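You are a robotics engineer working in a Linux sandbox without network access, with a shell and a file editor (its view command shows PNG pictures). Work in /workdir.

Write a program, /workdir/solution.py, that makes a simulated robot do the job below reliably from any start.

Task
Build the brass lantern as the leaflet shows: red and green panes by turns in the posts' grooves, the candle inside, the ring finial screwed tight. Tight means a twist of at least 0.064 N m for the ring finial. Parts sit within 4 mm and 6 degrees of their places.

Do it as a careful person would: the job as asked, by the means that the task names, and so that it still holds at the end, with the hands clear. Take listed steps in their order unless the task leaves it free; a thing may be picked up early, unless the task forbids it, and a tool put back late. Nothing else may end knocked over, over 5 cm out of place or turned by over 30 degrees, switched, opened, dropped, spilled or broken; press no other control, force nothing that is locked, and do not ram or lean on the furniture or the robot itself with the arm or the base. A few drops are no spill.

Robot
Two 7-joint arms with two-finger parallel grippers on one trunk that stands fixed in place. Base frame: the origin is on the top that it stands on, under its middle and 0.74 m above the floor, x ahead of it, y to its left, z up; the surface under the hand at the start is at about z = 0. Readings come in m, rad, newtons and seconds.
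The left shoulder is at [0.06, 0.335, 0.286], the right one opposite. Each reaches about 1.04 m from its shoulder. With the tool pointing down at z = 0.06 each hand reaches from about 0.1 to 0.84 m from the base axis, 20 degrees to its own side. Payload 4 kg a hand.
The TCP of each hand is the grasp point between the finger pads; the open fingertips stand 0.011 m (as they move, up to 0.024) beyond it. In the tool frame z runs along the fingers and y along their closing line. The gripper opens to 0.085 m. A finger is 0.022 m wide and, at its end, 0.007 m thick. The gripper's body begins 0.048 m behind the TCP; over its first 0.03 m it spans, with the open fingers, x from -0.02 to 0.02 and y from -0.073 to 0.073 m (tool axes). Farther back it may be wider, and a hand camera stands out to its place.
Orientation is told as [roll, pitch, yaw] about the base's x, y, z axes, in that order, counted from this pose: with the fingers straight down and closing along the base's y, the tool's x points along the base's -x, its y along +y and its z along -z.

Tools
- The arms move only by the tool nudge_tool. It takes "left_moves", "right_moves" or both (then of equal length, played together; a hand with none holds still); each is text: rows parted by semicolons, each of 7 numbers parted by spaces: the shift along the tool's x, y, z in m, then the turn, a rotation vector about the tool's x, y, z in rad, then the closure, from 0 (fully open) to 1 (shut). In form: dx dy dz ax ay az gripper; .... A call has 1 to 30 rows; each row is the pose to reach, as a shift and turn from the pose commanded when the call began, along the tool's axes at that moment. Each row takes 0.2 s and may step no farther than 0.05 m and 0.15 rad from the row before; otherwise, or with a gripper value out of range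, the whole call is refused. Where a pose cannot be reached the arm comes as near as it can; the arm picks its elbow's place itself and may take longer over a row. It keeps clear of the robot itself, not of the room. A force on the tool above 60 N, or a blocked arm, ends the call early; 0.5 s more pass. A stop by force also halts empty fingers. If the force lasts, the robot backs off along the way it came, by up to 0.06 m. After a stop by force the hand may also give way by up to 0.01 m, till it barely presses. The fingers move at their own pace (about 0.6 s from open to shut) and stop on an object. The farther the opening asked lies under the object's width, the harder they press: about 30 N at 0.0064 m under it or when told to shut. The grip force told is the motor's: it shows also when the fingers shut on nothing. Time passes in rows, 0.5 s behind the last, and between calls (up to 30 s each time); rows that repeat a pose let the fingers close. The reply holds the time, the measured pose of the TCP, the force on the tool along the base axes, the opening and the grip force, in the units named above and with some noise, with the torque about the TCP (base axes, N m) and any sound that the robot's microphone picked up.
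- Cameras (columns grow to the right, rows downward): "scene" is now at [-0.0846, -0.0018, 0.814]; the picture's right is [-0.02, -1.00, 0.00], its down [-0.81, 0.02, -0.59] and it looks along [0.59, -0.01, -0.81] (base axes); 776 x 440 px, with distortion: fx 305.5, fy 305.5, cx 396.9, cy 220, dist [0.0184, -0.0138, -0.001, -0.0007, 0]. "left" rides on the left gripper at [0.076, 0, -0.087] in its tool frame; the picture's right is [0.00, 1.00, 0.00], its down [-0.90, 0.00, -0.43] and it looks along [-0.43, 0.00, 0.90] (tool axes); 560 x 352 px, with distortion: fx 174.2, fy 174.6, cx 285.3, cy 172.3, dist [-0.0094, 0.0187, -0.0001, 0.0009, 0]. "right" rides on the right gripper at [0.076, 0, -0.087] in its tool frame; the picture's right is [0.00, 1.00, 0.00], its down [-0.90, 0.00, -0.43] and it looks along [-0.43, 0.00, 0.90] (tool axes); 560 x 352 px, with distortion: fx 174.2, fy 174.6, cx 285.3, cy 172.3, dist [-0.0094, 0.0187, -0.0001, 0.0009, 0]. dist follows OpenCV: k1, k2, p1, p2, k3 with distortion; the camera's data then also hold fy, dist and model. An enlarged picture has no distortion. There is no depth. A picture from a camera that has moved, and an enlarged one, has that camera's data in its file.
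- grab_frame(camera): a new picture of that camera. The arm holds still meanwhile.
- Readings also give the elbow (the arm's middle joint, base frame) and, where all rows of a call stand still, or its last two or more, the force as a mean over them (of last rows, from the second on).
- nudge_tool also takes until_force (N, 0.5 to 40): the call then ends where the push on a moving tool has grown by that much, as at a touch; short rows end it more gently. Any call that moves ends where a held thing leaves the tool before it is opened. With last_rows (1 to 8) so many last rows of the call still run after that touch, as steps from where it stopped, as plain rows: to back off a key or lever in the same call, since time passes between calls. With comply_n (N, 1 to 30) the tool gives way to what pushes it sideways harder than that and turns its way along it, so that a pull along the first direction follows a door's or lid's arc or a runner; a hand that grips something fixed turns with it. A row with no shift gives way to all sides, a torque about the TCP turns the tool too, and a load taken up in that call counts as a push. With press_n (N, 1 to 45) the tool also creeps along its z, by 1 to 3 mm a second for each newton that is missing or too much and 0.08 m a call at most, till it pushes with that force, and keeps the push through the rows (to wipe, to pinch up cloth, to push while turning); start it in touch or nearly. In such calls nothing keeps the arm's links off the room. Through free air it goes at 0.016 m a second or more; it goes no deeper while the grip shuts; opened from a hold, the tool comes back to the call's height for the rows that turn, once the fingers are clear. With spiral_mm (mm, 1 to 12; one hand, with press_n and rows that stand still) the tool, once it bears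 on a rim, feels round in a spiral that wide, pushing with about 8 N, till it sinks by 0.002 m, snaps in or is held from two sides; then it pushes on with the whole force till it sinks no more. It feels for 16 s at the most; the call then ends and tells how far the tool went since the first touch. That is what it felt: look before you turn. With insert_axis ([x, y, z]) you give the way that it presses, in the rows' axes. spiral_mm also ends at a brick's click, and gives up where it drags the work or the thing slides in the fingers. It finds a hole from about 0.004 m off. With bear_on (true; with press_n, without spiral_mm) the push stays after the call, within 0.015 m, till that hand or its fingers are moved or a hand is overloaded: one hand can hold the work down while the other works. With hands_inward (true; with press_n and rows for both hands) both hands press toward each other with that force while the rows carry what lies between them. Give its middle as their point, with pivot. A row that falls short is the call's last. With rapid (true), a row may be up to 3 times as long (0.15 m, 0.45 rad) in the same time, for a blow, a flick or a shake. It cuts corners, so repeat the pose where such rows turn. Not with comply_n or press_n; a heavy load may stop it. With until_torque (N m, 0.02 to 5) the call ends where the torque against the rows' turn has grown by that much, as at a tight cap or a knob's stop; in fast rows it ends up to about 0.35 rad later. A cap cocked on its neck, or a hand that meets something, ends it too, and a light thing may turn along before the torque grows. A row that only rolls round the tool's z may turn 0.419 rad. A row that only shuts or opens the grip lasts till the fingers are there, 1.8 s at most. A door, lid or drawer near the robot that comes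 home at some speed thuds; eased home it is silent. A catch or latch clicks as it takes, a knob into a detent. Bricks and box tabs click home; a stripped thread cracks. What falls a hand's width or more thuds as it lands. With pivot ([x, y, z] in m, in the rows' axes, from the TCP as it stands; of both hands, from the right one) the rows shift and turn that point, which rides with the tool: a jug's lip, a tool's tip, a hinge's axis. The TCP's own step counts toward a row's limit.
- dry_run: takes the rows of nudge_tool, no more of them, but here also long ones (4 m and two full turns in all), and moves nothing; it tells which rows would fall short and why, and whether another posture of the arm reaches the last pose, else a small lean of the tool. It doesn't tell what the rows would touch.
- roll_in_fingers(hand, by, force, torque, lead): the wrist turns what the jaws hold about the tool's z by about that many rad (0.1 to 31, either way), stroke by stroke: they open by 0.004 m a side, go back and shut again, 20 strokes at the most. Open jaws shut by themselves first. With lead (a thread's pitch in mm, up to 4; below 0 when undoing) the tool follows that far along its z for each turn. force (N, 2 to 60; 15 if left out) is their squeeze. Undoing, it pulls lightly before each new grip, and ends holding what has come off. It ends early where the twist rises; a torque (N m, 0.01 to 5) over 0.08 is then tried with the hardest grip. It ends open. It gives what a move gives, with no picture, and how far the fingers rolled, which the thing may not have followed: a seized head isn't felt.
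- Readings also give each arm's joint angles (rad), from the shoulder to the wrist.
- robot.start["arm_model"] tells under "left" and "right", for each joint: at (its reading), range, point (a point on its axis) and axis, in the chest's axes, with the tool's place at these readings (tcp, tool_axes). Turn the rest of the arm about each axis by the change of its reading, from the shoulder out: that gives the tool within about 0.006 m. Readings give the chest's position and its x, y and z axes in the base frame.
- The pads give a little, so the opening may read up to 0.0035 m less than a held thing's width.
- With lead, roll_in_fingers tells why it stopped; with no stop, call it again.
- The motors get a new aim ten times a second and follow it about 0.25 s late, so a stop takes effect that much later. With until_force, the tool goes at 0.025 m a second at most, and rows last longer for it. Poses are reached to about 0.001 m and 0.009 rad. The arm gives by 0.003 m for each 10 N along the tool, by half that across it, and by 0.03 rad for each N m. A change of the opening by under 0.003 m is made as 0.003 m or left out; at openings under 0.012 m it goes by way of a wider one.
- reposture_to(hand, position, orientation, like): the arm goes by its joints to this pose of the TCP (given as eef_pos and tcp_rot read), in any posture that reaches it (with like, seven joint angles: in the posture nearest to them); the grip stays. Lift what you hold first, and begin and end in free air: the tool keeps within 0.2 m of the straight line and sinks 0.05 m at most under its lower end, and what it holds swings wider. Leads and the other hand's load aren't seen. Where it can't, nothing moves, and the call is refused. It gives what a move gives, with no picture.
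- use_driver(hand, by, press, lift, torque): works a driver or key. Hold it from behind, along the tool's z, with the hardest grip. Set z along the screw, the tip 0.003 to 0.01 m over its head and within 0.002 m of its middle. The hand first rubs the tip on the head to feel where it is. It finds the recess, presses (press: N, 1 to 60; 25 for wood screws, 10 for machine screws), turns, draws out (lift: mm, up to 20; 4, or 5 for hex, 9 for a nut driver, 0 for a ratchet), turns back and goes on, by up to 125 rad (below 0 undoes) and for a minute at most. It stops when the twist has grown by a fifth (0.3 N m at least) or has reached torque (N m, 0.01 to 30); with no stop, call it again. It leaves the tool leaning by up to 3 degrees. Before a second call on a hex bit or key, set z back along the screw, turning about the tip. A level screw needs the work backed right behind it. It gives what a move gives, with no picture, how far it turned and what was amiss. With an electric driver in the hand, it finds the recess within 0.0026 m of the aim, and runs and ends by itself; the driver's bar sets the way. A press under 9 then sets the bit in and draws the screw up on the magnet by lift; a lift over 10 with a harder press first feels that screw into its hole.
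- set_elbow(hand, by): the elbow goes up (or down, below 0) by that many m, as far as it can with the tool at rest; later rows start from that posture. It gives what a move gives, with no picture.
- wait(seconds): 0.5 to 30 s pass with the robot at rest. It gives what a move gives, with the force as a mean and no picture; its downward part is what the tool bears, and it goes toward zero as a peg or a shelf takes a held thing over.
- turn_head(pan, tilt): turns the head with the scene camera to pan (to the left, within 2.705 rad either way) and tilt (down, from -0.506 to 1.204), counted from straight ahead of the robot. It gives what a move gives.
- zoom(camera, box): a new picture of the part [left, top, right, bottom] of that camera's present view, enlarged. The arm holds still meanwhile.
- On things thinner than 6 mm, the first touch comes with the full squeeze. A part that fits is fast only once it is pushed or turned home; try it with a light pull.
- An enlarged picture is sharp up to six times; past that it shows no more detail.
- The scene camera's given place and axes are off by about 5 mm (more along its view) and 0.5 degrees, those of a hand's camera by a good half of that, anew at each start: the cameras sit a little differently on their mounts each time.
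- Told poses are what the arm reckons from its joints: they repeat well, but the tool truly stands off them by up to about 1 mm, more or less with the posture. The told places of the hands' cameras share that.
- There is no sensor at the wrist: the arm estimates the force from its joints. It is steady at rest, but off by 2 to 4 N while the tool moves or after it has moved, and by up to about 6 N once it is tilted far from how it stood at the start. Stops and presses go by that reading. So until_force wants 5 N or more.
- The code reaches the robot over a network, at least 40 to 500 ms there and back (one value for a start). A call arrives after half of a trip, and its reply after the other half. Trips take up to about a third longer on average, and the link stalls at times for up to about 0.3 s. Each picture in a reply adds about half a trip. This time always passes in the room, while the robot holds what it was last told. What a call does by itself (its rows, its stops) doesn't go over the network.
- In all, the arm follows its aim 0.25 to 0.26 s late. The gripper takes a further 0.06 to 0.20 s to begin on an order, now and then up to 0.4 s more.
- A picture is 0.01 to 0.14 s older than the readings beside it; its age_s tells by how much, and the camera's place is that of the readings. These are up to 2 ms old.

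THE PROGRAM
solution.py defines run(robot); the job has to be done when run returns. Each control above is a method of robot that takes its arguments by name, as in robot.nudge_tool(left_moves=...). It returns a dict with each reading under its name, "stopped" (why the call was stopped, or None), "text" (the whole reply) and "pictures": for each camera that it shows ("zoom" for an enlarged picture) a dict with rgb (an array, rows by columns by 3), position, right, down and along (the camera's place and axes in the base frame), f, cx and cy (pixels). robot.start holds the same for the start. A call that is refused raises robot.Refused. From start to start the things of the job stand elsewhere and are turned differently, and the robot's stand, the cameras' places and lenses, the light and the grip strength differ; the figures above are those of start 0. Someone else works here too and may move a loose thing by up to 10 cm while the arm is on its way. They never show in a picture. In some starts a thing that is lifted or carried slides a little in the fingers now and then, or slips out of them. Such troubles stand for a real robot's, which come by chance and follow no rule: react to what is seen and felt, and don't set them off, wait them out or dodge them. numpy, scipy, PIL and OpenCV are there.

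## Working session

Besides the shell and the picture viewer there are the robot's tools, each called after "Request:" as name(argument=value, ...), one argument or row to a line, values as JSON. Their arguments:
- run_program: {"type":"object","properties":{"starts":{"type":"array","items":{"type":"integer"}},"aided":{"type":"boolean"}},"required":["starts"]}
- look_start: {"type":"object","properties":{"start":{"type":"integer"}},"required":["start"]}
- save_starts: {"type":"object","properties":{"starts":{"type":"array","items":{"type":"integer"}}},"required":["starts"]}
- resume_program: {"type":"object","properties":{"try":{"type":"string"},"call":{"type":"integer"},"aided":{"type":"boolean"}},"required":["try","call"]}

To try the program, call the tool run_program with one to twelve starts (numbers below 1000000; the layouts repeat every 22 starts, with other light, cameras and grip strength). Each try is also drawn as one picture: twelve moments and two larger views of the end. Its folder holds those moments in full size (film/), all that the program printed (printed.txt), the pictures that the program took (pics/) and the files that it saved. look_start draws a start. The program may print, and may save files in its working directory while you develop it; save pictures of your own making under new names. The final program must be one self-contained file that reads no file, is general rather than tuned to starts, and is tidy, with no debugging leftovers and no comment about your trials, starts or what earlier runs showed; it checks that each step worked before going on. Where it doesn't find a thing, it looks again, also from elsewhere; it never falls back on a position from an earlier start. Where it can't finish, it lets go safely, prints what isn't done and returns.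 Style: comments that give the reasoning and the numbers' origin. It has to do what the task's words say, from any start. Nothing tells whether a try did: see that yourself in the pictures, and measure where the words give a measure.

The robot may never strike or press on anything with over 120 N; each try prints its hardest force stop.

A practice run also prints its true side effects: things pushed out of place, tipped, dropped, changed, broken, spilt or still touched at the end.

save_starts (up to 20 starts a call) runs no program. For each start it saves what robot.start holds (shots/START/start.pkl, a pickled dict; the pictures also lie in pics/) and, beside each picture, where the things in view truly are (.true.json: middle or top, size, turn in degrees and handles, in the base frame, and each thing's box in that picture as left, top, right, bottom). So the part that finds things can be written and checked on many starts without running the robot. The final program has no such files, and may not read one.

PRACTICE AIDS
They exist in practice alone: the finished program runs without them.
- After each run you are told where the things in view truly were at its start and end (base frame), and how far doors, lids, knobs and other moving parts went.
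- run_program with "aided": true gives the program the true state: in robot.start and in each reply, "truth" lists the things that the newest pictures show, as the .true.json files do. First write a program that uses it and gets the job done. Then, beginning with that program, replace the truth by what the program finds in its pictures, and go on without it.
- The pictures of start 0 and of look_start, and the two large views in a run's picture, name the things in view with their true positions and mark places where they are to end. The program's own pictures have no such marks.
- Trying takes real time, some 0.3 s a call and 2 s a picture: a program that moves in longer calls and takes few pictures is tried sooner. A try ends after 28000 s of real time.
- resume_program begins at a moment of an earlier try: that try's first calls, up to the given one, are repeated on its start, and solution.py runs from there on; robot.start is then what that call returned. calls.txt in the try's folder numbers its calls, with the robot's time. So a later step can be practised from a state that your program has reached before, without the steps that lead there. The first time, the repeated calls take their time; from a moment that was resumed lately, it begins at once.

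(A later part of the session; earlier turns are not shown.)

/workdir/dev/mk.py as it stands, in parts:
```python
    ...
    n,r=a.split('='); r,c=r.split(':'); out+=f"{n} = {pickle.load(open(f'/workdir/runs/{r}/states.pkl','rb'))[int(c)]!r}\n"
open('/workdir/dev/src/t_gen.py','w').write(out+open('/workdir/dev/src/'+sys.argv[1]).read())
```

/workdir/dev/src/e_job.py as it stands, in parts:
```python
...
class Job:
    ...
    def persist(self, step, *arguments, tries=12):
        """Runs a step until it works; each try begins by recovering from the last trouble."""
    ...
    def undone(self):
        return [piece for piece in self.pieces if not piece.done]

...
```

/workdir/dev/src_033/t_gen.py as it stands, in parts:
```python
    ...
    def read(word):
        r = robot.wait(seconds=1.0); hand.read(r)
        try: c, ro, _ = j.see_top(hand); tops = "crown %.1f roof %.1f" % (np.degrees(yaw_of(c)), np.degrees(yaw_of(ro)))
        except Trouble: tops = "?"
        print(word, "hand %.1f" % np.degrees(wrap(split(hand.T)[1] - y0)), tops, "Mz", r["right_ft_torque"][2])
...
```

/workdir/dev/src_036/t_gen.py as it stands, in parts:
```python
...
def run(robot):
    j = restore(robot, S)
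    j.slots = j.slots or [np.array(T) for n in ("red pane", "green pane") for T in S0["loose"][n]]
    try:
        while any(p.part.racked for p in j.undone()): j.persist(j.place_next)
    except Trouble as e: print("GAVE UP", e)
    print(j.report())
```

```bash
cd /workdir; sed -n 430,860p dev/src/e_job.py
```

```text
            poses = turned(T, middle, np.vstack([turns, turns + PI * UP]))
        elif part is POST_PART:  # from afar it does not show which way a post faces
            poses = spun_on_axis([T], 0.1)
        else:
            poses = turned(T, middle, turns if shape.period else grid(0.2, 0.2))
        racked = part.racked and len(views) == 1
        if len(views) > 1:
            poses = [lift(h) @ U for U in poses for h in (-0.004, 0, 0.004)]
        finds = search(views, shape, poses, grid(reach, 0.0015), 0.0015)
        score, T = max((refine(views, shape, U, IN_RACK if racked else LOOSE) for _, U in finds), key=lambda f: f[0])
        if racked:  # it may lean in its rack, and a grip that forced it upright would shove the light tray
            leans = grid((0.22, 0) if part in PANE_PARTS else 0.14, 0.027, T[:3, :2].T)
            finds = search(views, shape, turned(T, apply(T, shape.top), leans), grid(0.003, 0.0015), 0.0015)
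            leaning, U = max((refine(views, shape, U, IN_RACK) for _, U in finds), key=lambda f: f[0])
            note("leaning", round(score, 2), round(leaning, 2), T[:3, 2].round(2), U[:3, 2].round(2))
            if leaning > score + BY_CHANCE:
                return leaning, U
        return score, T

    def believe(self, view, part, T):
        """Makes sure that the picture shows the part's edges and its colour at that pose."""
        score, _ = refine([view], part.shape, T, FIXED, (0.4,))
        outline = view.pixels(view.edges(part.shape, inv(view.T) @ T)[1])
        tint = view.sample(view.tint(part.shape.colour), outline).mean() if len(outline) else 0
        note("believe", part.name, round(score, 2), "tint", round(float(tint), 2), show(T), T[:3, 2].round(2))
        mark([view], part.shape, T)
        if score < part.least * (0.8 if part.racked else 1) or tint < 0.3:  # its fellows may hide some of it
            self.rejected.append((part, apply(T, part.shape.middle)))
            raise Trouble(f"the {part.name} is not where it was seen")

    def recognise(self, hand, part, T, yaw):
        """A closer picture from beside a short part tells how it lies; gives its pose and the view."""
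        place = apply(T, part.shape.middle) * (1, 1, 0)
        high = tool(place + 0.19 * UP, yaw)
        sides = [high @ pose(shift) for shift in ((-0.08, 0, 0), (-0.03, 0.09, 0), (-0.03, -0.09, 0))]
        hand.travel(min(sides, key=lambda U: max(norm(hand.stretch(U)), 0.67)), part.opening)
        view = hand.look(apply(T, part.shape.corners), 0.03)
        finds = [find for shape, poses in part.falls * (part is CUP_PART) + part.rests for flat in (False, True)
                 for find in search([view], shape, [U for U in poses if lies(U) == flat],
                                    grid(0.024, 0.003) + place, 0.003, 2, coloured=0.5)]
        _, T = max((self.settle([view], part, U) for _, U in finds), key=lambda f: f[0], default=(0, T))
        self.believe(view, part, T)
        return T, view

    def measure(self, hand, part, T, yaw, views):
        """Goes close over the part and adds a last picture to the views; gives the part's pose."""
        shape = part.shape
        top = apply(T, shape.middle) + 0.02 * UP if lies(T) else apply(T, shape.top)
        over, obstacles = tool(top + 0.045 * UP, yaw), self.obstacles(hand)
        while over[2, 3] < hand.skyline + 0.02 and self.room(over, part.opening, obstacles) < 0:
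            over = lift(0.01) @ over
        if views:
            hand.go(raised(over, hand.T), over)
        else:
            hand.travel(over, part.opening)
        views.append(hand.look(apply(T, shape.corners), 0.015))
        _, T = self.settle(views, part, T, 0.006 if len(views) > 1 else 0.012)
        # The last picture must bear it out alone, since the part may just have been moved.
        self.believe(views[-1], part, T)
        return T

    def study(self, hand, part, T):
        """Two close pictures of a short part that may lie on its side, from a side with room; gives its pose."""
        obstacles, place = self.obstacles(hand), apply(T, part.shape.middle) + 0.06 * UP

        def best(yaws):
            return min(yaws, key=lambda yaw: self.cost(hand, tool(place, yaw), part.opening, obstacles))

        yaw = best(np.arange(12) * PI / 6)
        T, view = self.recognise(hand, part, T, yaw)
        views = [view]
        if part is not CUP_PART or not lies(T):
            return self.measure(hand, part, T, yaw, views)
        # A lying cup looks alike both ways, so the camera has to face one of its ends.
        T = self.measure(hand, part, T, best(np.arctan2(T[1, 2], T[0, 2]) + np.array([0, PI])), views)
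        near, far = sorted(ends(part, T), key=lambda U: norm(apply(U, CUP.top) - views[-1].T[:3, 3]))
        rim = refine(views[-1:], MOUTH, near, HELD_FAST, (0.4, 0.3))[0]
        note("rim", round(rim, 2))
        return near if rim > 0.5 else far  # a rim scores about 0.7, the bare bottom up to 0.35

    def study_fallen(self, hand, part, T):
        """Close pictures of a post, pane or crown that may lean or lie; gives its pose.

        Where it is along its length, which end of a post is its foot and which way it faces show only
        now; so does which way up the crown is, and how it leans.
        """
        middle = apply(T, part.shape.middle)
        around = np.vstack([apply(T @ lift(along), part.shape.corners) for along in (-0.02, 0.02)])
        views = self.look_round(middle, 0.2, np.vstack([around, middle + ring(0.04 if part.racked else 0.1, 0)]))
        shape, poses = part.rests[0][0], [T]
        shifts = grid((0.021, 0.008), 0.0015, (T[:3, 2], face_up(T)[:3, 1]))
        if part is POST_PART:
            poses = spun_on_axis(ends(part, T)[:1 + lies(T)], 0.2)
            for view in views:
                view.blockers += [(shape, U) for _, U in self.loose[part]]
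        elif part is CROWN_PART:
            for view in views:
                view.blockers += self.lantern(hand)
            finds = search(views, shape, part.rests[0][1] + CROWN_FALLS, grid(0.027, 0.003) + middle * (1, 1, 0), 0.003, 2)
            poses = [lift(h) @ V for _, U in finds for V in turned(U, apply(U, shape.middle), grid(0.22, 0.07))
                     for h in (-0.004, 0, 0.004)]
            shifts = grid(0.006, 0.002)
        score, T = max((refine(views, shape, U, LOOSE, (2, 1.4, 1, 0.7, 0.5, 0.4))
                        for _, U in search(views, shape, poses, shifts, 0.002, 12)), key=lambda f: f[0])
        note("fallen", part.name, round(score, 2), "mid", (apply(T, shape.middle) * 1000).round(1), T[:3, 2].round(2), T[:3, 0].round(2))
        mark(views, shape, T)
        if score < part.least * (0.8 if part is POST_PART else 1):  # a post may lie half hidden
            self.rejected.append((part, middle))
            raise Trouble(f"the {part.name} is not where it fell")
        return T

    # ---- taking

    @staticmethod
    def shut(hand, part, T, width, play=0.002):
        """Grips the part at T and checks the grip by its width, which the soft pads make up to 3.5 mm less."""
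        opening = hand.opening
        hand.grip(0)
        note("gripped", hand.width, show(hand.T))
        if not max(width - 0.0015 - play, 0.0015) < hand.width < width + play:
            hand.grip(opening)
            raise Trouble(f"the fingers missed the {part.name}")
        hand.load = Load(part, inv(hand.T) @ T, hand.width, T)

    def take(self, hand, part, T, grasp):
        """Goes down over the part by feel and grips it; the fingers centre it as the grasp has it.

        A finger may come down on a tray's edge beside the part; 7.5 mm short still gives a grip.
        If it comes down on a neighbour that leans over, it goes in to one side and nudges that away.
        """
        aim = T @ grasp
        self.tried.append(aim)
        for aside in (0, 0.0065, -0.0065)[:1 + 2 * part.racked]:
            beside = aim @ pose((0, aside, 0))
            hand.go(hand.T @ lift(-0.015 * bool(aside)), beside @ lift(-0.03))
            short = (inv(hand.T) @ aim)[2, 3] if hand.feel(beside, pace=0.005) else 0
            if short < 0.0075:
                break
        else:
            raise Trouble(f"the fingers met something on their way to the {part.name}")
        if aside:
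            hand.go(aim @ lift(-short), pace=0.003)
        self.shut(hand, part, T, part.width)
        hand.load.held = lift(short) @ inv(grasp)

    @staticmethod
    def draw_out(hand):
        """Draws a post or pane out of its rack and weighs it, since it may bind there and take the tray along.

        The part weighs under 1 N, the tray's end about 5. The hand sinks a little at the last, as it
        did before the grip, so that the friction in its joints is the same in both readings.
        """
        before = hand.force[2]
        hand.go(hand.T @ lift(-0.036), hand.T @ lift(-0.03), rest=1)
        note("weight", round(before - hand.force[2], 1), hand.load.part.name)
        if before - hand.force[2] > 3.5:
            raise Trouble(f"the {hand.load.part.name} binds in its rack")

    def stand_up(self, hand, part, T):
        """Moves a short round part that lies on its side to a free place; gives its new pose.

        The tool takes it leaning and sets it on its foot leaning the other way. Where the arm
        cannot lean like that, it first lays the part down again, turned to a better side.
        """
        obstacles, T, opening = self.obstacles(hand), face_up(T), part.width + 0.011
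        middle = np.mean([holder[:3, 3] for holder in self.holders], 0)
        # The tray reaches 0.16 m behind the posts' middle and 0.18 m to its right; beyond that is bare table.
        on_tray = product(np.linspace(0.02, 0.13, 5), np.linspace(-0.15, 0.03, 7), [0.008])
        beside = product((0.08, 0.11, 0.14, 0.17), [-0.22], [0])
        spots = [spot for spot in middle * (1, 1, 0) + [*on_tray, *beside]
                 if norm((obstacles - spot)[:, :2], axis=1).min() > 0.035]

        def cost(pose_of_part, grasp):
            return self.cost(hand, pose_of_part @ grasp, opening, obstacles)

        slanted = part.side_grasp(SLANT)
        stands = [pose(spot) @ turn(heading) for spot in spots for heading in np.arange(16) * PI / 8]
        lays = [S @ lying(part.width / 2, part.waist) for S in stands if S[2, 3]]
        lays = sorted(((cost(U, slanted), U) for U in lays), key=lambda p: p[0])[:8]
        # The table counts 1 more than the tray, since cloths lie about there that are not looked for.
        stands = sorted(((cost(U, slanted) + (not U[2, 3]), U) for U in stands), key=lambda p: p[0])[:3]
        plans = [(cost(T, slanted) + price - stands[0][0], slanted, U) for price, U in stands]
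        # The best place to stand it is needed either way. Laying it down first counts 2, as much as a bump.
        takes = sorted(((2 + extra + cost(T, grasp), grasp) for extra, grasp in part.side_grasps()), key=lambda p: p[0])
        plans += [min(((now + cost(U, grasp) + later, grasp, U) for later, U in lays), key=lambda p: p[0])
                  for now, grasp in takes[:8]]
        for price, grasp, goal in sorted(plans, key=lambda p: p[0]):
            note("plan", round(price, 2), grasp is slanted, show(goal), "stand", round(stands[0][0], 2))
            if hand.reaches(T @ grasp @ lift(-0.03), goal @ grasp):
                break
        else:
            raise Trouble(f"the {part.name} lies out of reach")
        self.tried += [T @ grasp, goal @ grasp]
        self.close_in(hand, T @ grasp, opening)
        self.take(hand, part, T, grasp)
        return self.set_down(hand, goal, 0.012)

    @staticmethod
    def set_down(hand, T, height):
        """Lowers the load from that height onto a place by feel and lets go; gives the load's pose."""
        part, held = hand.load.part, hand.load.held
        goal = T @ inv(held)
        hand.hop(lift(height) @ goal, 0.005 * part.racked)
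        hand.feel(lift(0.7 * height) @ goal, lift(-0.012) @ goal, pace=0.002)
        if part.racked and hand.T[2, 3] > goal[2, 3] + 0.008:  # it stands on the rim of its holder
            hand.feel_round()
            hand.feel(lift(goal[2, 3] - 0.012 - hand.T[2, 3]) @ hand.T)
        T = hand.T @ held
        note("set down", show(T))
        hand.grip(gape(hand.width))
        hand.withdraw()
        return T

    def raise_up(self, hand, part, T):
        """Stands a short part up if it lies, and makes sure of that; gives its pose."""
        for _ in range(4):
            T = self.study(hand, part, T)
            if not lies(T):
                return T
            T = self.stand_up(hand, part, T)
        raise Trouble(f"the {part.name} does not stand up")

    @staticmethod
    def ways_up(hand, part, fallen):
        """All ways to take up a fallen post or pane, as (extra price, its pose, grasp, width, pose for handing over).

        Taken in its upper half, with the tool at up to 45 degrees to it, it can go straight into its
        seat. Taken across, it is held upright for the other hand, which for a pane is the surer way.
        A pane is taken by its edges, since what it leans or lies on is in the way, or by its faces
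        if it stands on a long edge.
        """
        if part is POST_PART:
            sides = [(fallen, inv(fallen) @ face_up(fallen) @ turn(k * PI / 6), 0.02, 0.012) for k in range(12)]
        else:
            sides = [(T, turn(k * PI / 2), *((0.05, 0.004) if k % 2 else (part.width, -0.005)))
                     for T in ends(part, fallen) for k in range(4)]
        heights = (0.105,) if part is POST_PART else (0.048, 0.057, 0.066, 0.075)
        asides = (0, 0.005, -0.005) if part is POST_PART else (0, 0.004, -0.004, 0.008, -0.008)  # on pads 22 mm wide
        for T, side, width, beyond in sides:
            def across(height, angle, spin):
                """The fingertips pass the part's axis by `beyond`; spun, the camera faces the foot."""
                grasp = tool(height * UP, 0, (0, np.radians(angle), 0)) @ turn(spin)
                return side @ grasp @ lift(beyond - finger_reach(width))

            if width > part.width:
                for height, angle, spin, aside in product(heights, (0, 15, 30, 45), (0, PI), asides):
                    extra = 0.01 * angle + 10 * (heights[-1] - height) + 40 * abs(aside) + 2 * (part in PANE_PARTS)
                    yield extra, T, across(height, angle, spin) @ pose((aside, 0, 0)), width, None
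            # Held there, the tool points at the other hand. Its camera hangs 2 cm over the posts; or it
            # stands up beside the part, and then the tool must be level to leave the other hand room.
            low = product((0.022, 0.035, 0.048), ((60, PI), (75, PI), (90, PI), (90, 0)))
            high = product((0.06, 0.072)[:1 + (part is POST_PART)], ((75, PI), (90, PI)))
            for (height, (angle, spin)), heading in product([*low, *high], (0.5, 0.62, 0.38)):
                upright = pose((0.47, -0.08 * hand.side, 0.255 - height)) @ turn(heading * PI * hand.side)
                extra = 1 + 0.01 * (90 - angle) + 5 * abs(height - 0.035) + abs(heading - 0.5) + 0.5 * (not spin)
                yield extra, T, across(height, angle, spin), width, upright @ inv(side)

    @staticmethod
    def crown_ways_up(hand, part, fallen):
        """The same for the crown. Upside down, it is pinched by its skirt, from which it hangs for the other hand."""
        if not lies(fallen):
            yield from ((0, fallen, grasp, part.width, None) for grasp in part.grasps)
            return
        hanging = pose((0.47, 0, 0.26), (PI / 2 * hand.side, 0, 0)) @ turn(PI / 2 * hand.side)
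        for side, spin in product((np.arange(6) + 0.5) * SIXTH, (PI / 2, -PI / 2)):
            grasp = turn(side) @ pose((0.064, 0, 0.01 - finger_reach(0))) @ turn(spin)
            yield 0, fallen, grasp, 0.004, hanging @ turn(-side)

    def plan_rescue(self, hand, piece, fallen):
        """The cheapest way to take up a fallen part that is within reach, as (its pose, grasp, width, handing over)."""
        part, obstacles, prop, plans = piece.part, self.obstacles(hand), [], []
        if part in PANE_PARTS and not lies(fallen):
            prop = apply(prop_of(fallen), part.rests[0][0].points)
            obstacles = np.vstack([obstacles, prop])
        for extra, T, grasp, width, goal in (self.ways_up if part.racked else self.crown_ways_up)(hand, part, fallen):
            aim = T @ grasp
            lean = norm(split(aim)[2])
            if lean > (0.7 if aim[2, 3] < 0.05 else 1):  # the hand would come down on the table
                continue
            if len(prop) and draw_fingers(round(width / MM)).clearance(apply(inv(aim), prop)) < 0.004:
                continue  # the prop would come along
            if goal is None:
                end = lift(-HOVER - min(part.depth, 0.03)) @ self.over_seat(hand, piece, inv(grasp), aim)
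            else:
                end = goal @ grasp
            here = max(self.cost(hand, aim, opening, obstacles) for opening in (width, gape(width)))
            price = extra + 0.5 * lean + 3 * abs(aim[2, 1]) + here + self.cost(hand, end, width, obstacles)
            plans.append((price, end, (T, grasp, width, goal)))
        for price, end, (T, grasp, width, goal) in sorted(plans, key=lambda p: p[0])[:20]:
            note("way", round(price, 2), width, show(T @ grasp), "held", show(inv(grasp)), "end", show(end), goal is not None)
            if hand.reaches(T @ grasp @ lift(-0.03), end):
                return T, grasp, width, goal
        self.tried += [T @ grasp for _, _, (T, grasp, _, _) in sorted(plans, key=lambda p: p[0])[:20]]
        raise Trouble(f"the {part.name} lies out of reach")

    def drag(self, hand, part, T):
        """Draws a lying post or pane 3 cm toward the most room, with the shut fingertips on its middle."""
        middle, outline = apply(T, part.shape.middle), apply(T, part.shape.points[::3])
        ribs = [apply(slot, grid((0.03, 0), 0.003)) for slot in self.slots]
        obstacles = np.vstack([self.obstacles(hand), *ribs])

        def crowding(shift):
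            """Things within 3 cm count, and so does the way out of the area that is free of leaflet and cloths."""
            gaps, place = cdist(obstacles[:, :2], (outline + shift)[:, :2]).min(1), (middle + shift)[:2]
            return norm(np.maximum(0.03 - gaps, 0), 4) + 2 * norm(place - np.clip(place, (0.45, -0.35), (0.6, 0.35)))

        shift = min((apply(turn(k * PI / 8), (0.03, 0, 0)) for k in range(16)), key=crowding)
        press = min((tool(middle + finger_reach(0) * UP, k * PI / 6) for k in range(12)),
                    key=lambda U: sum(self.cost(hand, V, 0, obstacles) for V in (U, pose(shift) @ U)))
        note("drag", (shift * 1000).round(1), show(press))
        self.close_in(hand, press, 0)
        hand.feel(lift(-0.005) @ press)
        hand.send([inv(hand.T) @ U for U in hand.path([pose(shift) @ hand.T], 0.003)], press_n=5)

    def rescue(self, hand, piece, T):
        """Takes up a part that leans or lies; a post or pane is moved instead if two tries have failed there."""
        part = piece.part
        elsewhere = [U for U in self.tried if norm(U[:3, 3] - apply(T, part.shape.middle)) > 0.06]
        if part.racked and lies(T) and len(self.tried) >= len(elsewhere) + 2:
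            self.tried = elsewhere
            self.drag(hand, part, T)
            raise Trouble(f"the {part.name} had to be moved to a freer place")
        T, grasp, width, goal = self.plan_rescue(hand, piece, T)
        self.tried.append(T @ grasp)
        self.close_in(hand, T @ grasp, gape(width))
        # A flat pane has only 3 mm to hold it by, so the fingertips go on until they meet what it lies on.
        hand.feel(T @ grasp)
        if (inv(hand.T) @ T @ grasp)[2, 3] > 0.013:  # short of a post's axis, a finger would jam in its groove
            raise Trouble(f"the fingers met something on their way to the {part.name}")
        for _ in range(3):
            with suppress(Trouble):
                self.shut(hand, part, T, width, 0.005 if part is POST_PART else 0.002)
                break
            hand.go(lift(0.0015) @ hand.T)  # they may have caught the end of a rib
        else:
            raise Trouble(f"the fingers missed the {part.name}")
        hand.load.makeshift = True
        if goal is not None:
            hand.travel(goal @ inv(hand.load.held))
            self.hand_over(hand, piece)

    def meet_upright(self, hand, piece, giver):
        """Measures a post or pane that the other hand holds, in whose grip a post rolls; gives pose and grasp."""
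        part, T = piece.part, giver.T @ giver.load.held
        hand.travel(tool(apply(T, part.shape.top) + 0.05 * UP, PI / 2 * hand.side), part.opening)
        view = hand.look(apply(T, part.shape.corners), 0.015)
        rolls = turned(T, T[:3, 3], np.outer(np.arange(0, part.shape.period, PI / 24), UP))
        _, T = locate([view], part.shape, T, rolls, grid(0.009, 0.0015), (0.01, 0.01, 0.002, 0.03, 0.03, 10))
        self.believe(view, part, T)
        grasp = self.choose_grasp(hand, piece, T)
        return alike(part.shape, self.measure(hand, part, T, split(T @ grasp)[1], [view]), T), grasp

    def meet_hanging(self, hand, piece, giver):
        """The same for the crown, which sags. The tool swings level 13 cm before it, as its camera stands out by 11."""
        part, T, obstacles, views = piece.part, giver.T @ giver.load.held, self.obstacles(hand), []
        grasp = min(part.grasps, key=lambda grasp: self.cost(hand, T @ grasp, part.opening, obstacles))
        hand.opening = part.opening
        for move, distance in ((hand.travel, 0.13), (hand.go, 0.05)):
            move(T @ grasp @ lift(-distance))
            views.append(hand.look(apply(T, part.shape.corners), 0.025))
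            plane = T[:3, :2].T
            sagged = turned(T, apply(giver.T, finger_reach(0) * UP), grid(0.31, 0.05, plane))
            _, T = locate(views, part.shape, T, sagged, grid(0.008, 0.002, plane), LOOSE)
            note("hangs", round(_, 2), show(T), T[:3, 2].round(2))
        self.believe(views[-1], part, T)
        return T, grasp

    def hand_over(self, giver, piece):
        """The other hand takes over what this one holds, by one of its usual grasps."""
        part, taker = piece.part, self.left if giver is self.right else self.right
        meet = self.meet_upright if part.racked else self.meet_hanging
        self.take(taker, part, *meet(taker, piece, giver))
        taker.load.source = self.home.get(part, giver.load.source)
        giver.grip(giver.width + 0.02)
        back = giver.T @ lift(-0.04)
        giver.go(back, pose(-0.15 * unit(back[:3, 2] * (1, 1, 0))) @ back)
        self.use(taker).go(tool(*split(taker.T)[:2]))

    def over_seat(self, hand, piece, held, T=None):
        """The tool's pose that has the part wait over its seat, turned the way that is easiest from T."""
        # Pane, crown and roof would hide their seats, so they wait beside them.
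        above = lift(piece.part.depth + HOVER) @ self.seat_for(hand, piece)
        above = above @ pose((0, -0.016 * (piece.part in PANE_PARTS), 0))
        aside = pose((-0.085 * (piece.part in (CROWN_PART, ROOF_PART)), 0, 0))
        ways = [above @ turn(angle) @ inv(held) @ aside
                for angle in np.arange(0, 2 * PI - 0.01, piece.shape.period or PI / 6)]
        start = hand.winding(hand.T if T is None else T)[1]
        return min(ways, key=lambda U: hand.strain(U) + 0.05 * abs(hand.winding(U)[1] - start))

    def choose_grasp(self, hand, piece, T):
        """The grasp with most room at the part and least strain both there and at the seat."""
        obstacles, grasps = self.obstacles(hand), piece.part.grasps
        here = [self.cost(hand, T @ grasp, piece.part.opening, obstacles)
                + 0.02 * abs(hand.winding(T @ grasp)[1] - hand.winding(hand.T)[1]) for grasp in grasps]
        both = {k: here[k] + hand.strain(self.over_seat(hand, piece, inv(grasps[k]), T @ grasps[k]))
                for k in np.argsort(here)[:4]}
        return grasps[min(both, key=both.get)]

    def assign(self, piece):
        """Chooses the hand and the loose piece for a place; gives both.

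        The hand at work goes on while it has reach to spare, and what has been tried before waits.
        What leans is in its fellows' way and comes first. What lies needs room, so it comes last,
        unless it is nearer to the lantern than to its fellows. From the fourth try on, every other
        one goes the other way round. What is in doubt comes last of all.
        """
        part, order = piece.part, -1 if self.attempt in (4, 6, 8) else 1
        fellows = [T for _, T in self.loose[part] if not lies(T)]

        def demand(hand, score, T):
            place = apply(T, part.shape.middle) * (1, 1, 0)
            over_part = tool(place + part.shape.top + 0.055 * UP, 0)
            over_seat = lift(part.depth + HOVER) @ self.base[hand] @ piece.seat @ part.grasps[0]
            fetch, put = (norm(hand.stretch(U)) for U in (over_part, over_seat))
            reach = max(fetch, put, 0.705) + 0.02 * fetch + 0.001 * (hand is not self.busy)
            if lies(T):
                room = norm(place - self.base[hand][:3, 3]) - 0.06
                reach = fetch + order * (1 if any(norm(place - U[:3, 3]) < room for U in fellows) else -1)
            elif part.racked and askew(T):
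                reach -= 0.015 * order
            tries = sum(norm((U[:3, 3] - place)[:2]) < 0.02 for U in self.tried)
            return reach + 0.005 * tries ** 2 + 50 * max(CLEAR - score, 0)

        hand, k = min(product(self.hands, range(len(self.loose[part]))),
                      key=lambda c: demand(c[0], *self.loose[part][c[1]]))
        return hand, self.loose[part].pop(k)[1]

    def pick(self, piece):
        """Ends with a piece for that place hanging upright from the busy hand."""
        part = piece.part
        if all(score < CLEAR for score, _ in self.loose[part]):
```

```bash
cd /workdir; sed -n 860,1280p dev/src/e_job.py
```

```text
        if all(score < CLEAR for score, _ in self.loose[part]):
            self.look_for(part)
        hand, T = self.assign(piece)
        self.astray, self.lost_at[part] = piece, apply(T, part.shape.middle)
        self.use(hand)
        fallen = askew(T) if part.racked else part is CROWN_PART and self.attempt
        if fallen and askew(T := self.study_fallen(hand, part, T)):
            return self.rescue(hand, piece, T)
        views = []
        if not part.racked:
            if lies(T):
                T = self.raise_up(hand, part, T)
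            T, view = self.recognise(hand, part, T, split(T @ self.choose_grasp(hand, piece, T))[1])
            if lies(T):
                self.loose[part] = [(1, T)]
                raise Trouble(f"the {part.name} lies on its side")
            views = [view]
        T = self.measure(hand, part, T, split(T @ self.choose_grasp(hand, piece, T))[1], views)
        self.home[part] = T
        self.take(hand, part, T, self.choose_grasp(hand, piece, T))
        if part.racked:
            self.draw_out(hand)

    # ---- putting in

    @staticmethod
    def see_held(load, view):
        """Measures the load's pose in the fingers, where it may have slid or swung about the pads."""
        shape, T, pads = load.part.shape, view.tool @ load.held, view.tool @ lift(0.014)
        fast = refine([view], shape, T, HELD_FAST, frame=pads)
        swung = turned(T, pads[:3, 3], grid((0.3 if load.makeshift else 0.151, 0), 0.025, (pads[:3, 1], UP)))
        if load.makeshift and load.part is POST_PART:  # it rolls as the fingers close
            swung = [U @ turn(roll) for U in swung[::2] for roll in np.linspace(-0.6, 0.6, 13)]
        slid = locate([view], shape, T, swung, grid((0.008, 0.012), 0.0015, pads[:3, [0, 2]].T),
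                      HELD_ANYHOW if load.makeshift else HELD_SLID, pads)
        for score, U in (fast, slid): D = inv(pads) @ U @ inv(T) @ pads; note("held", round(score, 2), (D[:3, 3] * 1000).round(1), np.degrees(rotation_of(D)).round(1))
        # With the camera in its plane, a pane's edges fall together, and any one true edge fits them all.
        edge_on = load.part in PANE_PARTS and abs((inv(slid[1]) @ view.T)[1, 3]) < 0.008
        score, T = slid if slid[0] > fast[0] + BY_CHANCE and not edge_on else fast
        mark([view], shape, T)
        if score > GOOD:
            load.held = inv(view.tool) @ T

    def see(self, hand, view, piece=None, twist=0.03):
        """Measures a built piece, or else the base, anew; gives the fit's score, or None if it is hidden."""
        shape, T = (piece.shape, self.base[hand] @ piece.T) if piece else (BASE, self.base[hand])
        others, view.blockers = view.blockers, []
        in_full = len(view.edges(shape, inv(view.T) @ T)[0])
        view.blockers = others + self.lantern(hand, piece)[piece is None:]
        score = None
        if len(view.edges(shape, inv(view.T) @ T)[0]) > np.clip(0.4 * in_full, 40, 150):
            poses = turned(T, T[:3, 3], grid((twist * bool(shape.period), 0), 0.029, (UP, UP)))
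            score, U = locate([view], shape, T, poses, grid(0.0046, 0.0015), IN_SEAT if piece else ON_TABLE)
            mark([view], shape, U)
            note("see", shape.name, round(score, 2), "top", ((apply(U, shape.top) - apply(T, shape.top)) * 1000).round(1), np.degrees(rotation_of(inv(T) @ U)).round(1))
            if score > GOOD and piece:
                piece.T = inv(self.base[hand]) @ U
            elif score > GOOD:
                self.move_base(hand, U)
        view.blockers = others
        return score

    def seat_for(self, hand, piece):
        """The seat in the hand's reckoning, moved by as much as the tops of the pieces that form it."""
        shifts = [apply(bearer.T, bearer.shape.top) - apply(bearer.seat, bearer.shape.top) for bearer in piece.bearers]
        return self.base[hand] @ pose(np.mean(shifts or [np.zeros(3)], 0) * (1, 1, 0)) @ piece.seat

    def hover(self, hand, piece):
        """Brings the load close over its seat and looks at both; gives the view."""
        load, aim = hand.load, self.over_seat(hand, piece, hand.load.held)
        hand.hop(aim, 0.1)
        marks = [apply(self.base[hand] @ bearer.T, bearer.shape.corners) for bearer in piece.bearers]
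        marks = marks or [apply(self.base[hand], BASE.corners)]
        view = hand.look(np.vstack(marks + [apply(hand.T @ load.held, piece.shape.corners)]), 0.008)
        if piece.part not in PANE_PARTS or load.makeshift:
            self.see_held(load, view)
        view.blockers.append((piece.shape, view.tool @ load.held))
        if not load.makeshift:  # else the hand leans, and from so low the camera misjudges distances by 3 mm
            for bearer in piece.bearers:
                self.see(hand, view, bearer)
        if not piece.bearers and (self.see(hand, view) or 0) < GOOD:
            raise Mishap("the base is not where it was")
        view.blockers.pop()
        return view

    @staticmethod
    def feed_pane(hand, view, seat, attempt):
        """Gets a pane's foot into the two grooves; tells whether it is in.

        The grooves leave it only 0.8 mm either way along its width, but the posts lean aside at a
        touch. So it is tilted by 12 degrees, which makes one corner 10 mm lower than the other.
        That corner goes in 2 mm short of its post and then nudges the post away, which makes
        room for the other corner.
        """
        load = hand.load
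        mouth, tilt = seat @ lift(load.part.depth), np.radians(12)
        side = min((1, -1), key=lambda s: hand.strain(mouth @ pose(0.012 * UP, (0, tilt * s, 0)) @ inv(load.held)))

        def foot(along, height, angle=0.0, across=0.0):
            """The tool's pose for the pane's foot at that place, counted from between the posts' tops."""
            return mouth @ pose((along * side, across, height), (0, angle * side, 0)) @ inv(load.held)

        # Seen edge on, a slide down in the fingers looks like one along them; a touch on a post tells which.
        if not hand.feel(foot(-0.012, HOVER - 0.002), foot(-0.012, -0.012), pace=0.002):
            return False
        sunk = (mouth - hand.T @ load.held)[2, 3]
        T, pads = lift(sunk) @ view.tool @ load.held, tool(*split(view.tool @ lift(0.014))[:2])
        slides = grid((0.012, 0), 0.001, pads[:3, [0, 2]].T)
        score, U = locate([view], load.part.shape, T, [T], slides, HELD_TOUCHED, pads)
        load.held = inv(view.tool) @ (U if score > GOOD else T)
        note("touched", round(sunk * 1000, 1), round(score, 2), (load.held[:3, 3] * 1000).round(1))
        mark([view], load.part.shape, U)
        # Across, a groove's mouth leaves 1.6 mm either way. The arm strays by about 0.8, and more when it leans.
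        for across in np.array([0, 0.0008, -0.0008]) * (1 + (attempt + load.makeshift) % 3):
            hand.go(raised(hand.T, foot(0, 0.012)), foot(-0.002, 0.011, tilt, across), pace=0.015)
            way = ((-0.002, 0.008, tilt), (-0.002, -0.0005, tilt), (0.0035, -0.0005, tilt), (0.0035, -0.007, 0))
            # The turns of this way make the force reading jump by over 7 N.
            if not hand.feel(*(foot(*step, across) for step in way), foot(0, -0.013), force=10):
                return True
            note("miss", across, ((inv(seat) @ hand.T @ load.held)[:3, 3] * 1000).round(1), np.degrees(tilt_of(hand.T @ load.held)).round(1))
        return False

    def slide_home(self, hand, piece, seat):
        """Slides a pane down its grooves; tells whether it got home, and if not, keeps hold of it.

        It may bind in the last 8 mm, and fingers on its edges stop on the posts; then they let go and
        push on its top. If it stays high, it is wedged beside the grooves and is taken by its faces.
        """
        part, load = piece.part, hand.load
        goal = seat @ inv(load.held)
        hand.feel(lift(-0.008) @ goal)
        short = hand.T[2, 3] - goal[2, 3]
        note("put", part.name, ((hand.T - goal)[:3, 3] * 1000).round(1))
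        if not load.makeshift and not 0.003 < short < 0.008:
            return short <= 0.003
        hand.go(lift(0.004) @ hand.T)
        hand.grip(gape(hand.width))
        self.lost_at[part] = seat[:3, 3]
        home = tool(apply(seat, part.shape.top) + finger_reach(0) * UP, split(hand.T)[1])
        hand.go(raised(hand.T, lift(0.075) @ home), lift(0.075) @ home)
        hand.grip(0)
        hand.feel(lift(-0.002) @ home)
        short = hand.T[2, 3] - home[2, 3]
        note("pushed home", round(short * 1000, 1))
        if short <= 0.003:
            return True
        T = lift(short) @ seat
        T = self.measure(hand, part, T, split(T @ self.choose_grasp(hand, piece, T))[1], [])
        self.take(hand, part, T, self.choose_grasp(hand, piece, T))
        hand.load.source = self.home.get(part, load.source)
        return False

    @staticmethod
    def sink(hand, seat, attempt):
        """Lowers any other part into its seat by feel, and after a miss also feels round; tells whether it is in."""
        part, goal = hand.load.part, seat @ inv(hand.load.held)
        # Halfway in, a part falls the rest of the way; the finial goes only as far as its thread.
        home = part.depth - 0.003 if part is FINIAL_PART else min(part.depth / 2, 0.008)
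        hand.go(lift(hand.T[2, 3] - goal[2, 3]) @ goal, lift(part.depth + 0.008) @ goal)
        hand.feel(lift(part.depth + 0.004) @ goal, lift(-0.008) @ goal)
        if hand.T[2, 3] - goal[2, 3] > home:  # it may only have grazed, and feeling round in the seat drags the base
            note("put zero", part.name, ((hand.T - goal)[:3, 3] * 1000).round(1))
            hand.feel(lift(-0.008) @ goal)
        short = hand.T[2, 3] - goal[2, 3]
        # Well above the rim it has met something else, which feeling round would only shove about.
        if home < short < part.depth + (0.005 if attempt else -0.001):
            note("put first", part.name, ((hand.T - goal)[:3, 3] * 1000).round(1))
            hand.feel_round()
            hand.feel(lift(goal[2, 3] - 0.008 - hand.T[2, 3]) @ hand.T)
        note("put", part.name, ((hand.T - goal)[:3, 3] * 1000).round(1))
        return hand.T[2, 3] - goal[2, 3] < home

    def insert(self, hand, piece):
        """Puts the load into its seat; after a miss it looks again."""
        for attempt in range(5):
            view = self.hover(hand, piece)
            seat = alike(piece.shape, self.seat_for(hand, piece), view.tool @ hand.load.held)
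            piece.T = inv(self.base[hand]) @ seat
            if piece.part not in PANE_PARTS:
                if self.sink(hand, seat, attempt):
                    return
            elif self.feed_pane(hand, view, seat, attempt) and self.slide_home(hand, piece, seat):
                return
            note("not in", ((hand.T @ hand.load.held - seat)[:3, 3] * 1000).round(1))
        raise Mishap(f"the {piece.part.name} does not go into its seat")

    def is_seated(self, hand, piece):
        """Looks at a piece from close above, if need be from two more sides; tells whether it is there."""
        T = self.base[hand] @ piece.T
        yaw = split(hand.T)[1]
        for extra in (0, 1, -1):
            hand.hop(hand.drawn_in(tool(apply(T, piece.shape.top) + 0.055 * UP, yaw + extra)), 0.03)
            if (self.see(hand, hand.look(apply(T, piece.shape.corners)), piece) or 0) > piece.part.least:
                return True
        return False

    def place(self, piece):
        """Fetches a part, seats it, lets go and checks it."""
        dump(self, piece.part)
        self.pick(piece)
        hand = self.busy
        self.insert(hand, piece)
        self.lost_at[piece.part] = (self.base[hand] @ piece.seat)[:3, 3]
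        if piece.part is FINIAL_PART:  # two of its six turns hold it fast
            piece.T = piece.T @ lift(4 * PITCH)
            hand.roll(2)
        hand.grip(piece.part.opening)
        piece.done = self.is_seated(hand, piece)
        if not piece.done:
            raise Mishap(f"the {piece.part.name} is not in its seat")
        self.astray, self.rejected = None, []
        for hand in self.hands:
            hand.skyline = max(hand.skyline, apply(piece.seat, piece.shape.top)[2])

    # ---- screwing tight

    def straddle_finial(self, hand):
        """Brings the open fingers to both sides of the finial, on the base's axis."""
        aim = tool(apply(self.base[hand] @ self.pieces[-1].seat, 0.039 * UP), hand.easiest_yaw(self.base[hand]))
        if norm((aim - hand.T)[:2, 3]) > 0.01:
            hand.travel(hand.drawn_in(lift(0.05) @ aim), FINIAL_PART.opening)
        hand.opening = FINIAL_PART.opening
        hand.go(raised(aim, hand.T))
        if hand.feel(aim, pace=0.005):
            raise Mishap("the fingers met something on their way to the finial")

    def see_top(self, hand):
        """Measures crown, roof and finial, which the screwing twists by up to 10 degrees."""
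        view = hand.look(apply(self.base[hand] @ self.pieces[-3].seat, np.vstack([CROWN.corners, 0.145 * UP])), 0.003)
        for piece in self.pieces[-3:]:
            if (self.see(hand, view, piece, 0.2) or 0) < GOOD:
                raise Mishap(f"the {piece.part.name} is not in its seat")
        note("top", " | ".join(show(piece.T) for piece in self.pieces[-3:]))
        return [inv(piece.seat) @ alike(piece.shape, piece.T, piece.seat) for piece in self.pieces[-3:]]

    def tighten(self):
        """Runs the finial down its thread, then proves the twist in a slow turn with the hardest grip."""
        hand, finial = self.busy, self.pieces[-1]
        for _ in range(6):
            self.straddle_finial(hand)
            if not hand.roll(2):
                continue
            self.straddle_finial(hand)
            self.shut(hand, FINIAL_PART, self.base[hand] @ finial.seat, FINIAL_PART.width)
            hand.load, finial.T = None, finial.seat
            # The posts give way by 8 degrees before they bear a twist.
            bears = hand.send([turn(angle) for angle in np.arange(1, 31) * 0.01], until_torque=TWIST)["stopped"]
            note("bears", bears)
            down = self.see_top(hand)[-1][2, 3] < 0.003
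            hand.grip(FINIAL_PART.opening)
            if bears and down:
                self.tight = True
                return
            if bears:  # it has jammed on the way, so it is backed off
                hand.roll(-1)
        raise Mishap("the finial does not get tight")

    def straighten(self):
        """Turns and shifts the twisted top back by the finial, which takes far less than would undo it."""
        hand = self.busy
        for attempt in range(5):
            top = self.see_top(hand)[:2]
            # The share of the 6 degrees and 4 mm allowed; the pictures tell it to about a quarter.
            off = max(max(abs(yaw_of(D)) / np.radians(6), norm(D[:2, 3]) / 0.004) for D in top)
            self.straight = off < 1
            if off < 0.45 + 0.07 * attempt or attempt == 4:
                return
            self.straddle_finial(hand)
            hand.grip(0)
            crown, roof, _ = self.see_top(hand)
            # The roof has 2 degrees of play in the crown, and has to drag the crown along.
            angle = np.clip(yaw_of(roof) + np.clip(yaw_of(crown), -0.035, 0.035), -0.22, 0.05)
            hand.go(pose(-self.base[hand][:3, :3] @ roof[:3, 3] * (1, 1, 0)) @ hand.T @ turn(angle), pace=0.001)
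            self.see_top(hand)
            hand.grip(FINIAL_PART.opening)

    # ---- the whole job

    def let_go(self):
        """Puts back whatever the hands hold, and draws them back from what they were at."""
        for hand in sorted(self.hands, key=lambda hand: bool(hand.load)):
            if hand.load:
                hand.send([np.eye(4)])  # it may have lost its load while the other hand moved
                self.use(hand)
                part, source = hand.load.part, hand.load.source
                self.lost_at[part] = apply(self.set_down(hand, source, 0.012 + 0.023 * part.racked), part.shape.middle)
            elif hand is self.busy or abs(hand.T[1, 3]) < 0.35:
                if hand.opening < hand.width - 0.002:
                    hand.grip(min(hand.width + 0.015, OPEN))
                hand.withdraw()
                if hand is not self.busy:
                    self.park(hand)

    def inspect(self):
        """After a mishap: is the base where it was, is all still in its seat, has the part fallen into its own?"""
        hand = self.busy
        pieces = [piece for piece in self.pieces if piece.done or piece is self.astray
                  and norm((self.lost_at[piece.part] - (self.base[hand] @ piece.seat)[:3, 3])[:2]) < 0.04]
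        if hand.skyline > 0.14:
            pieces = [piece for piece in pieces if piece.seat[2, 3] > 0.1]  # the crown hides and holds the rest
        hand.travel(hand.drawn_in(tool(self.base[hand][:3, 3] + (-0.06, 0, hand.skyline + 0.1), PI)), OPEN)
        view = hand.look(apply(self.base[hand], np.vstack([BASE.corners, BASE.corners + hand.skyline * UP])))
        if (self.see(hand, view) or 0) < GOOD and hand.skyline < 0.14:
            with suppress(Trouble):  # the walls may merely hide it
                self.follow_base()
        sure = [piece for piece in pieces if piece.done and (self.see(hand, view, piece) or 0) > 0.55]
        for piece in pieces:
            if piece not in sure:
                piece.done = self.is_seated(hand, piece)

    def recover(self, trouble):
        """Lets go, looks over the work if it may have suffered, and sorts out a rack that may be in disorder."""
        if isinstance(trouble, OutOfReach):
            trouble.hand.unwind()
        if isinstance(trouble, self.robot.Refused):  # the call may have been broken off midway
            for hand in self.hands:
                hand.read(self.robot.wait(seconds=0.5))
        self.let_go()
        if self.shaken and len(self.base) == 2:
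            self.inspect()
        piece, self.astray, self.shaken = self.astray, None, False
        if piece and piece.part.racked and not piece.done:
            self.look_for(piece.part)

    def persist(self, step, *arguments, tries=12):
        """Runs a step until it works; each try begins by recovering from the last trouble."""
        for self.attempt in range(tries):
            try:
                if self.trouble:
                    self.recover(self.trouble)
                self.trouble = None
                return step(*arguments)
            except (Trouble, self.robot.Refused) as trouble:
                print(f"Trouble: {trouble}.")
                note("TROUBLE", trouble)
                self.trouble = trouble
                self.shaken |= isinstance(trouble, (Mishap, self.robot.Refused))
                if isinstance(trouble, Slip):
                    self.lost_at[trouble.part] = trouble.place
        raise Trouble("the same step keeps failing")

    def take_stock(self, hand, x, y, parts):
        """Calibrates a hand's camera on the base, and finds the parts on that hand's side."""
        self.use(hand)
        self.calibrate(hand, self.find_base())
        self.find_parts(x, y, parts)

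    def secure_finial(self):
        """The finial lies on its side and could roll off the table, so it is stood up before all else."""
        if not self.loose[FINIAL_PART]:
            self.look_for(FINIAL_PART)
        _, T = self.loose[FINIAL_PART].pop()
        self.loose[FINIAL_PART] = [(1, self.raise_up(self.use(self.right), FINIAL_PART, T))]

    def undone(self):
        return [piece for piece in self.pieces if not piece.done]

    def place_next(self):
        """The panes' order is free: the colour of one that leans comes first, and the other if that keeps failing."""
        undone = self.undone()
        if undone and undone[0].part in PANE_PARTS:
            undone = sorted((piece for piece in undone if piece.part in PANE_PARTS),
                            key=lambda piece: not any(askew(T) and not lies(T) for _, T in self.loose[piece.part]))
            if self.attempt > 6:
                undone.sort(key=lambda piece, first=undone[0].part: piece.part is first)
        for piece in undone[:1]:
            self.place(piece)

    def finish(self):
        if not self.undone() and not self.tight:
            self.tighten()
        if not self.undone():
            self.straighten()

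    def leave(self):
        self.let_go()
        self.park(self.busy)

    def build(self):
        for hand in self.hands:
            self.persist(hand.unwind)
        self.persist(self.take_stock, self.left, 0.5, 0.26, [CROWN_PART, *PANE_PARTS])
        self.persist(self.take_stock, self.right, 0.55, -0.33,
                     [POST_PART, ROOF_PART, CANDLE_PART, CUP_PART, FINIAL_PART])
        self.holders = [T for _, T in self.loose[POST_PART]]
        self.slots = [T for part in PANE_PARTS for _, T in self.loose[part]]
        # The far sockets come first, while the left hand still has posts within its reach.
        base = self.base[self.right]
        self.pieces[2:8] = sorted(self.pieces[2:8], key=lambda post: -norm(self.right.stretch(base @ post.seat)))
        with suppress(Trouble):  # there will be more room for it at the end
            self.persist(self.secure_finial, tries=4)
        self.assemble()

    def assemble(self):
        # Looking over the work after a mishap may show that an earlier piece has to be done again.
        for _ in range(2 * len(self.pieces)):
            self.persist(self.place_next if self.undone() else self.finish)
            if self.tight and not self.undone():
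                return

    def report(self):
        missing = Counter(piece.part.name for piece in self.undone())
        if missing:
            return "Not done. Not in place: " + ", ".join(f"{count} x {name}" for name, count in missing.items()) + "."
        if not self.tight:
            return "Not done: the finial is not tight."
        if not self.straight:
            return "Not done: crown and roof are not straight on the posts."
        return "The lantern is built, and its finial is tight."


def run(robot):
    job = Job(robot)
    with suppress(Trouble):
        job.build()
    job.trouble = None  # there is nothing to look for any more
    with suppress(Trouble):
        job.persist(job.leave)
    print(job.report())
```

```bash
cd /workdir; P='STATE' dev/lg.sh 037_start163 | head -8; python3 dev/mk.py t_go.py S=037_start163:122 S0=037_start163:122 && cat > /tmp/x.py <<'E'
s=open('/workdir/dev/src/t_gen.py').read()
s=s.replace("while any(p.part.racked for p in j.undone()): j.persist(j.place_next)","for _ in range(2): j.persist(j.place_next)")
open('/workdir/dev/src/t_gen.py','w').write(s)
E
python3 /tmp/x.py; dev/build.sh t_gen.py; tail -9 dev/src/t_gen.py | cut -c1-200
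```

```text
[94 207] STATE cup
[108 231] STATE candle
[122 255] STATE post
[160 331] STATE cup
[180 380] STATE cup
[193 405] STATE cup
[220 451] STATE cup
[229 467] STATE cup


def run(robot):
    j = restore(robot, S)
    j.slots = j.slots or [np.array(T) for n in ("red pane", "green pane") for T in S0["loose"][n]]
    try:
        for _ in range(2): j.persist(j.place_next)
    except Trouble as e: print("GAVE UP", e)
    print(j.report())
```

Request:
resume_program(
  try="037_start163",
  call=122,
  aided=false,
)

```text
start 163: the program ran to its end; ended at 375 s after 47 calls; force stops 0; side effects: none; picture: runs/041_start163/film.png
truly, at the start (base frame, m): lantern base middle [0.424, -0.001, 0.013], turned 31.0 degrees; grooved post middle [0.401, -0.26, 0.067], turned 0.0 degrees; grooved post middle [0.401, -0.207, 0.067], turned 0.0 degrees; grooved post middle [0.4, -0.154, 0.067], turned 0.0 degrees; grooved post middle [0.457, -0.26, 0.067], turned 0.0 degrees; grooved post middle [0.457, -0.207, 0.067], turned 0.0 degrees; grooved post middle [0.456, -0.154, 0.067], turned 0.0 degrees; red pane middle [0.567, 0.237, 0.058], turned 91.0 degrees; green pane middle [0.497, 0.236, 0.058], turned 91.0 degrees; red pane middle [0.532, 0.237, 0.058], turned 91.0 degrees; green pane middle [0.427, 0.235, 0.058], turned 91.0 degrees; red pane middle [0.392, 0.235, 0.058], turned 91.0 degrees; green pane middle [0.462, 0.236, 0.058], turned 91.0 degrees; candle cup middle [0.533, -0.423, 0.014], turned -172.0 degrees; lantern candle middle [0.52, -0.237, 0.039], turned -168.0 degrees; lantern crown middle [0.547, 0.401, 0.022], turned -72.0 degrees
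truly, at the end (base frame, m): lantern base middle [0.424, -0.001, 0.013], turned 31.0 degrees; grooved post middle [0.4, -0.264, 0.067], turned -9.0 degrees; grooved post middle [0.475, 0.03, 0.071], turned 31.0 degrees; grooved post middle [0.423, 0.059, 0.071], turned 91.0 degrees; grooved post middle [0.456, -0.273, 0.067], turned -9.0 degrees; grooved post middle [0.464, -0.22, 0.067], turned -9.0 degrees; grooved post middle [0.472, -0.168, 0.067], turned -9.0 degrees; red pane middle [0.567, 0.237, 0.058], turned 91.0 degrees; green pane middle [0.497, 0.236, 0.058], turned 91.0 degrees; red pane middle [0.532, 0.237, 0.058], turned 91.0 degrees; green pane middle [0.427, 0.235, 0.058], turned 91.0 degrees; red pane middle [0.392, 0.235, 0.058], turned 91.0 degrees; green pane middle [0.462, 0.236, 0.058], turned 91.0 degrees; candle cup middle [0.424, 0.0, 0.026], turned -142.0 degrees; lantern candle middle [0.423, 0.0, 0.049], turned -138.0 degrees; lantern crown middle [0.547, 0.401, 0.022], turned -72.0 degrees
Trouble: the post binds in its rack.
Not done. Not in place: 4 x post, 3 x red pane, 3 x green pane, 1 x crown, 1 x roof, 1 x finial.
```

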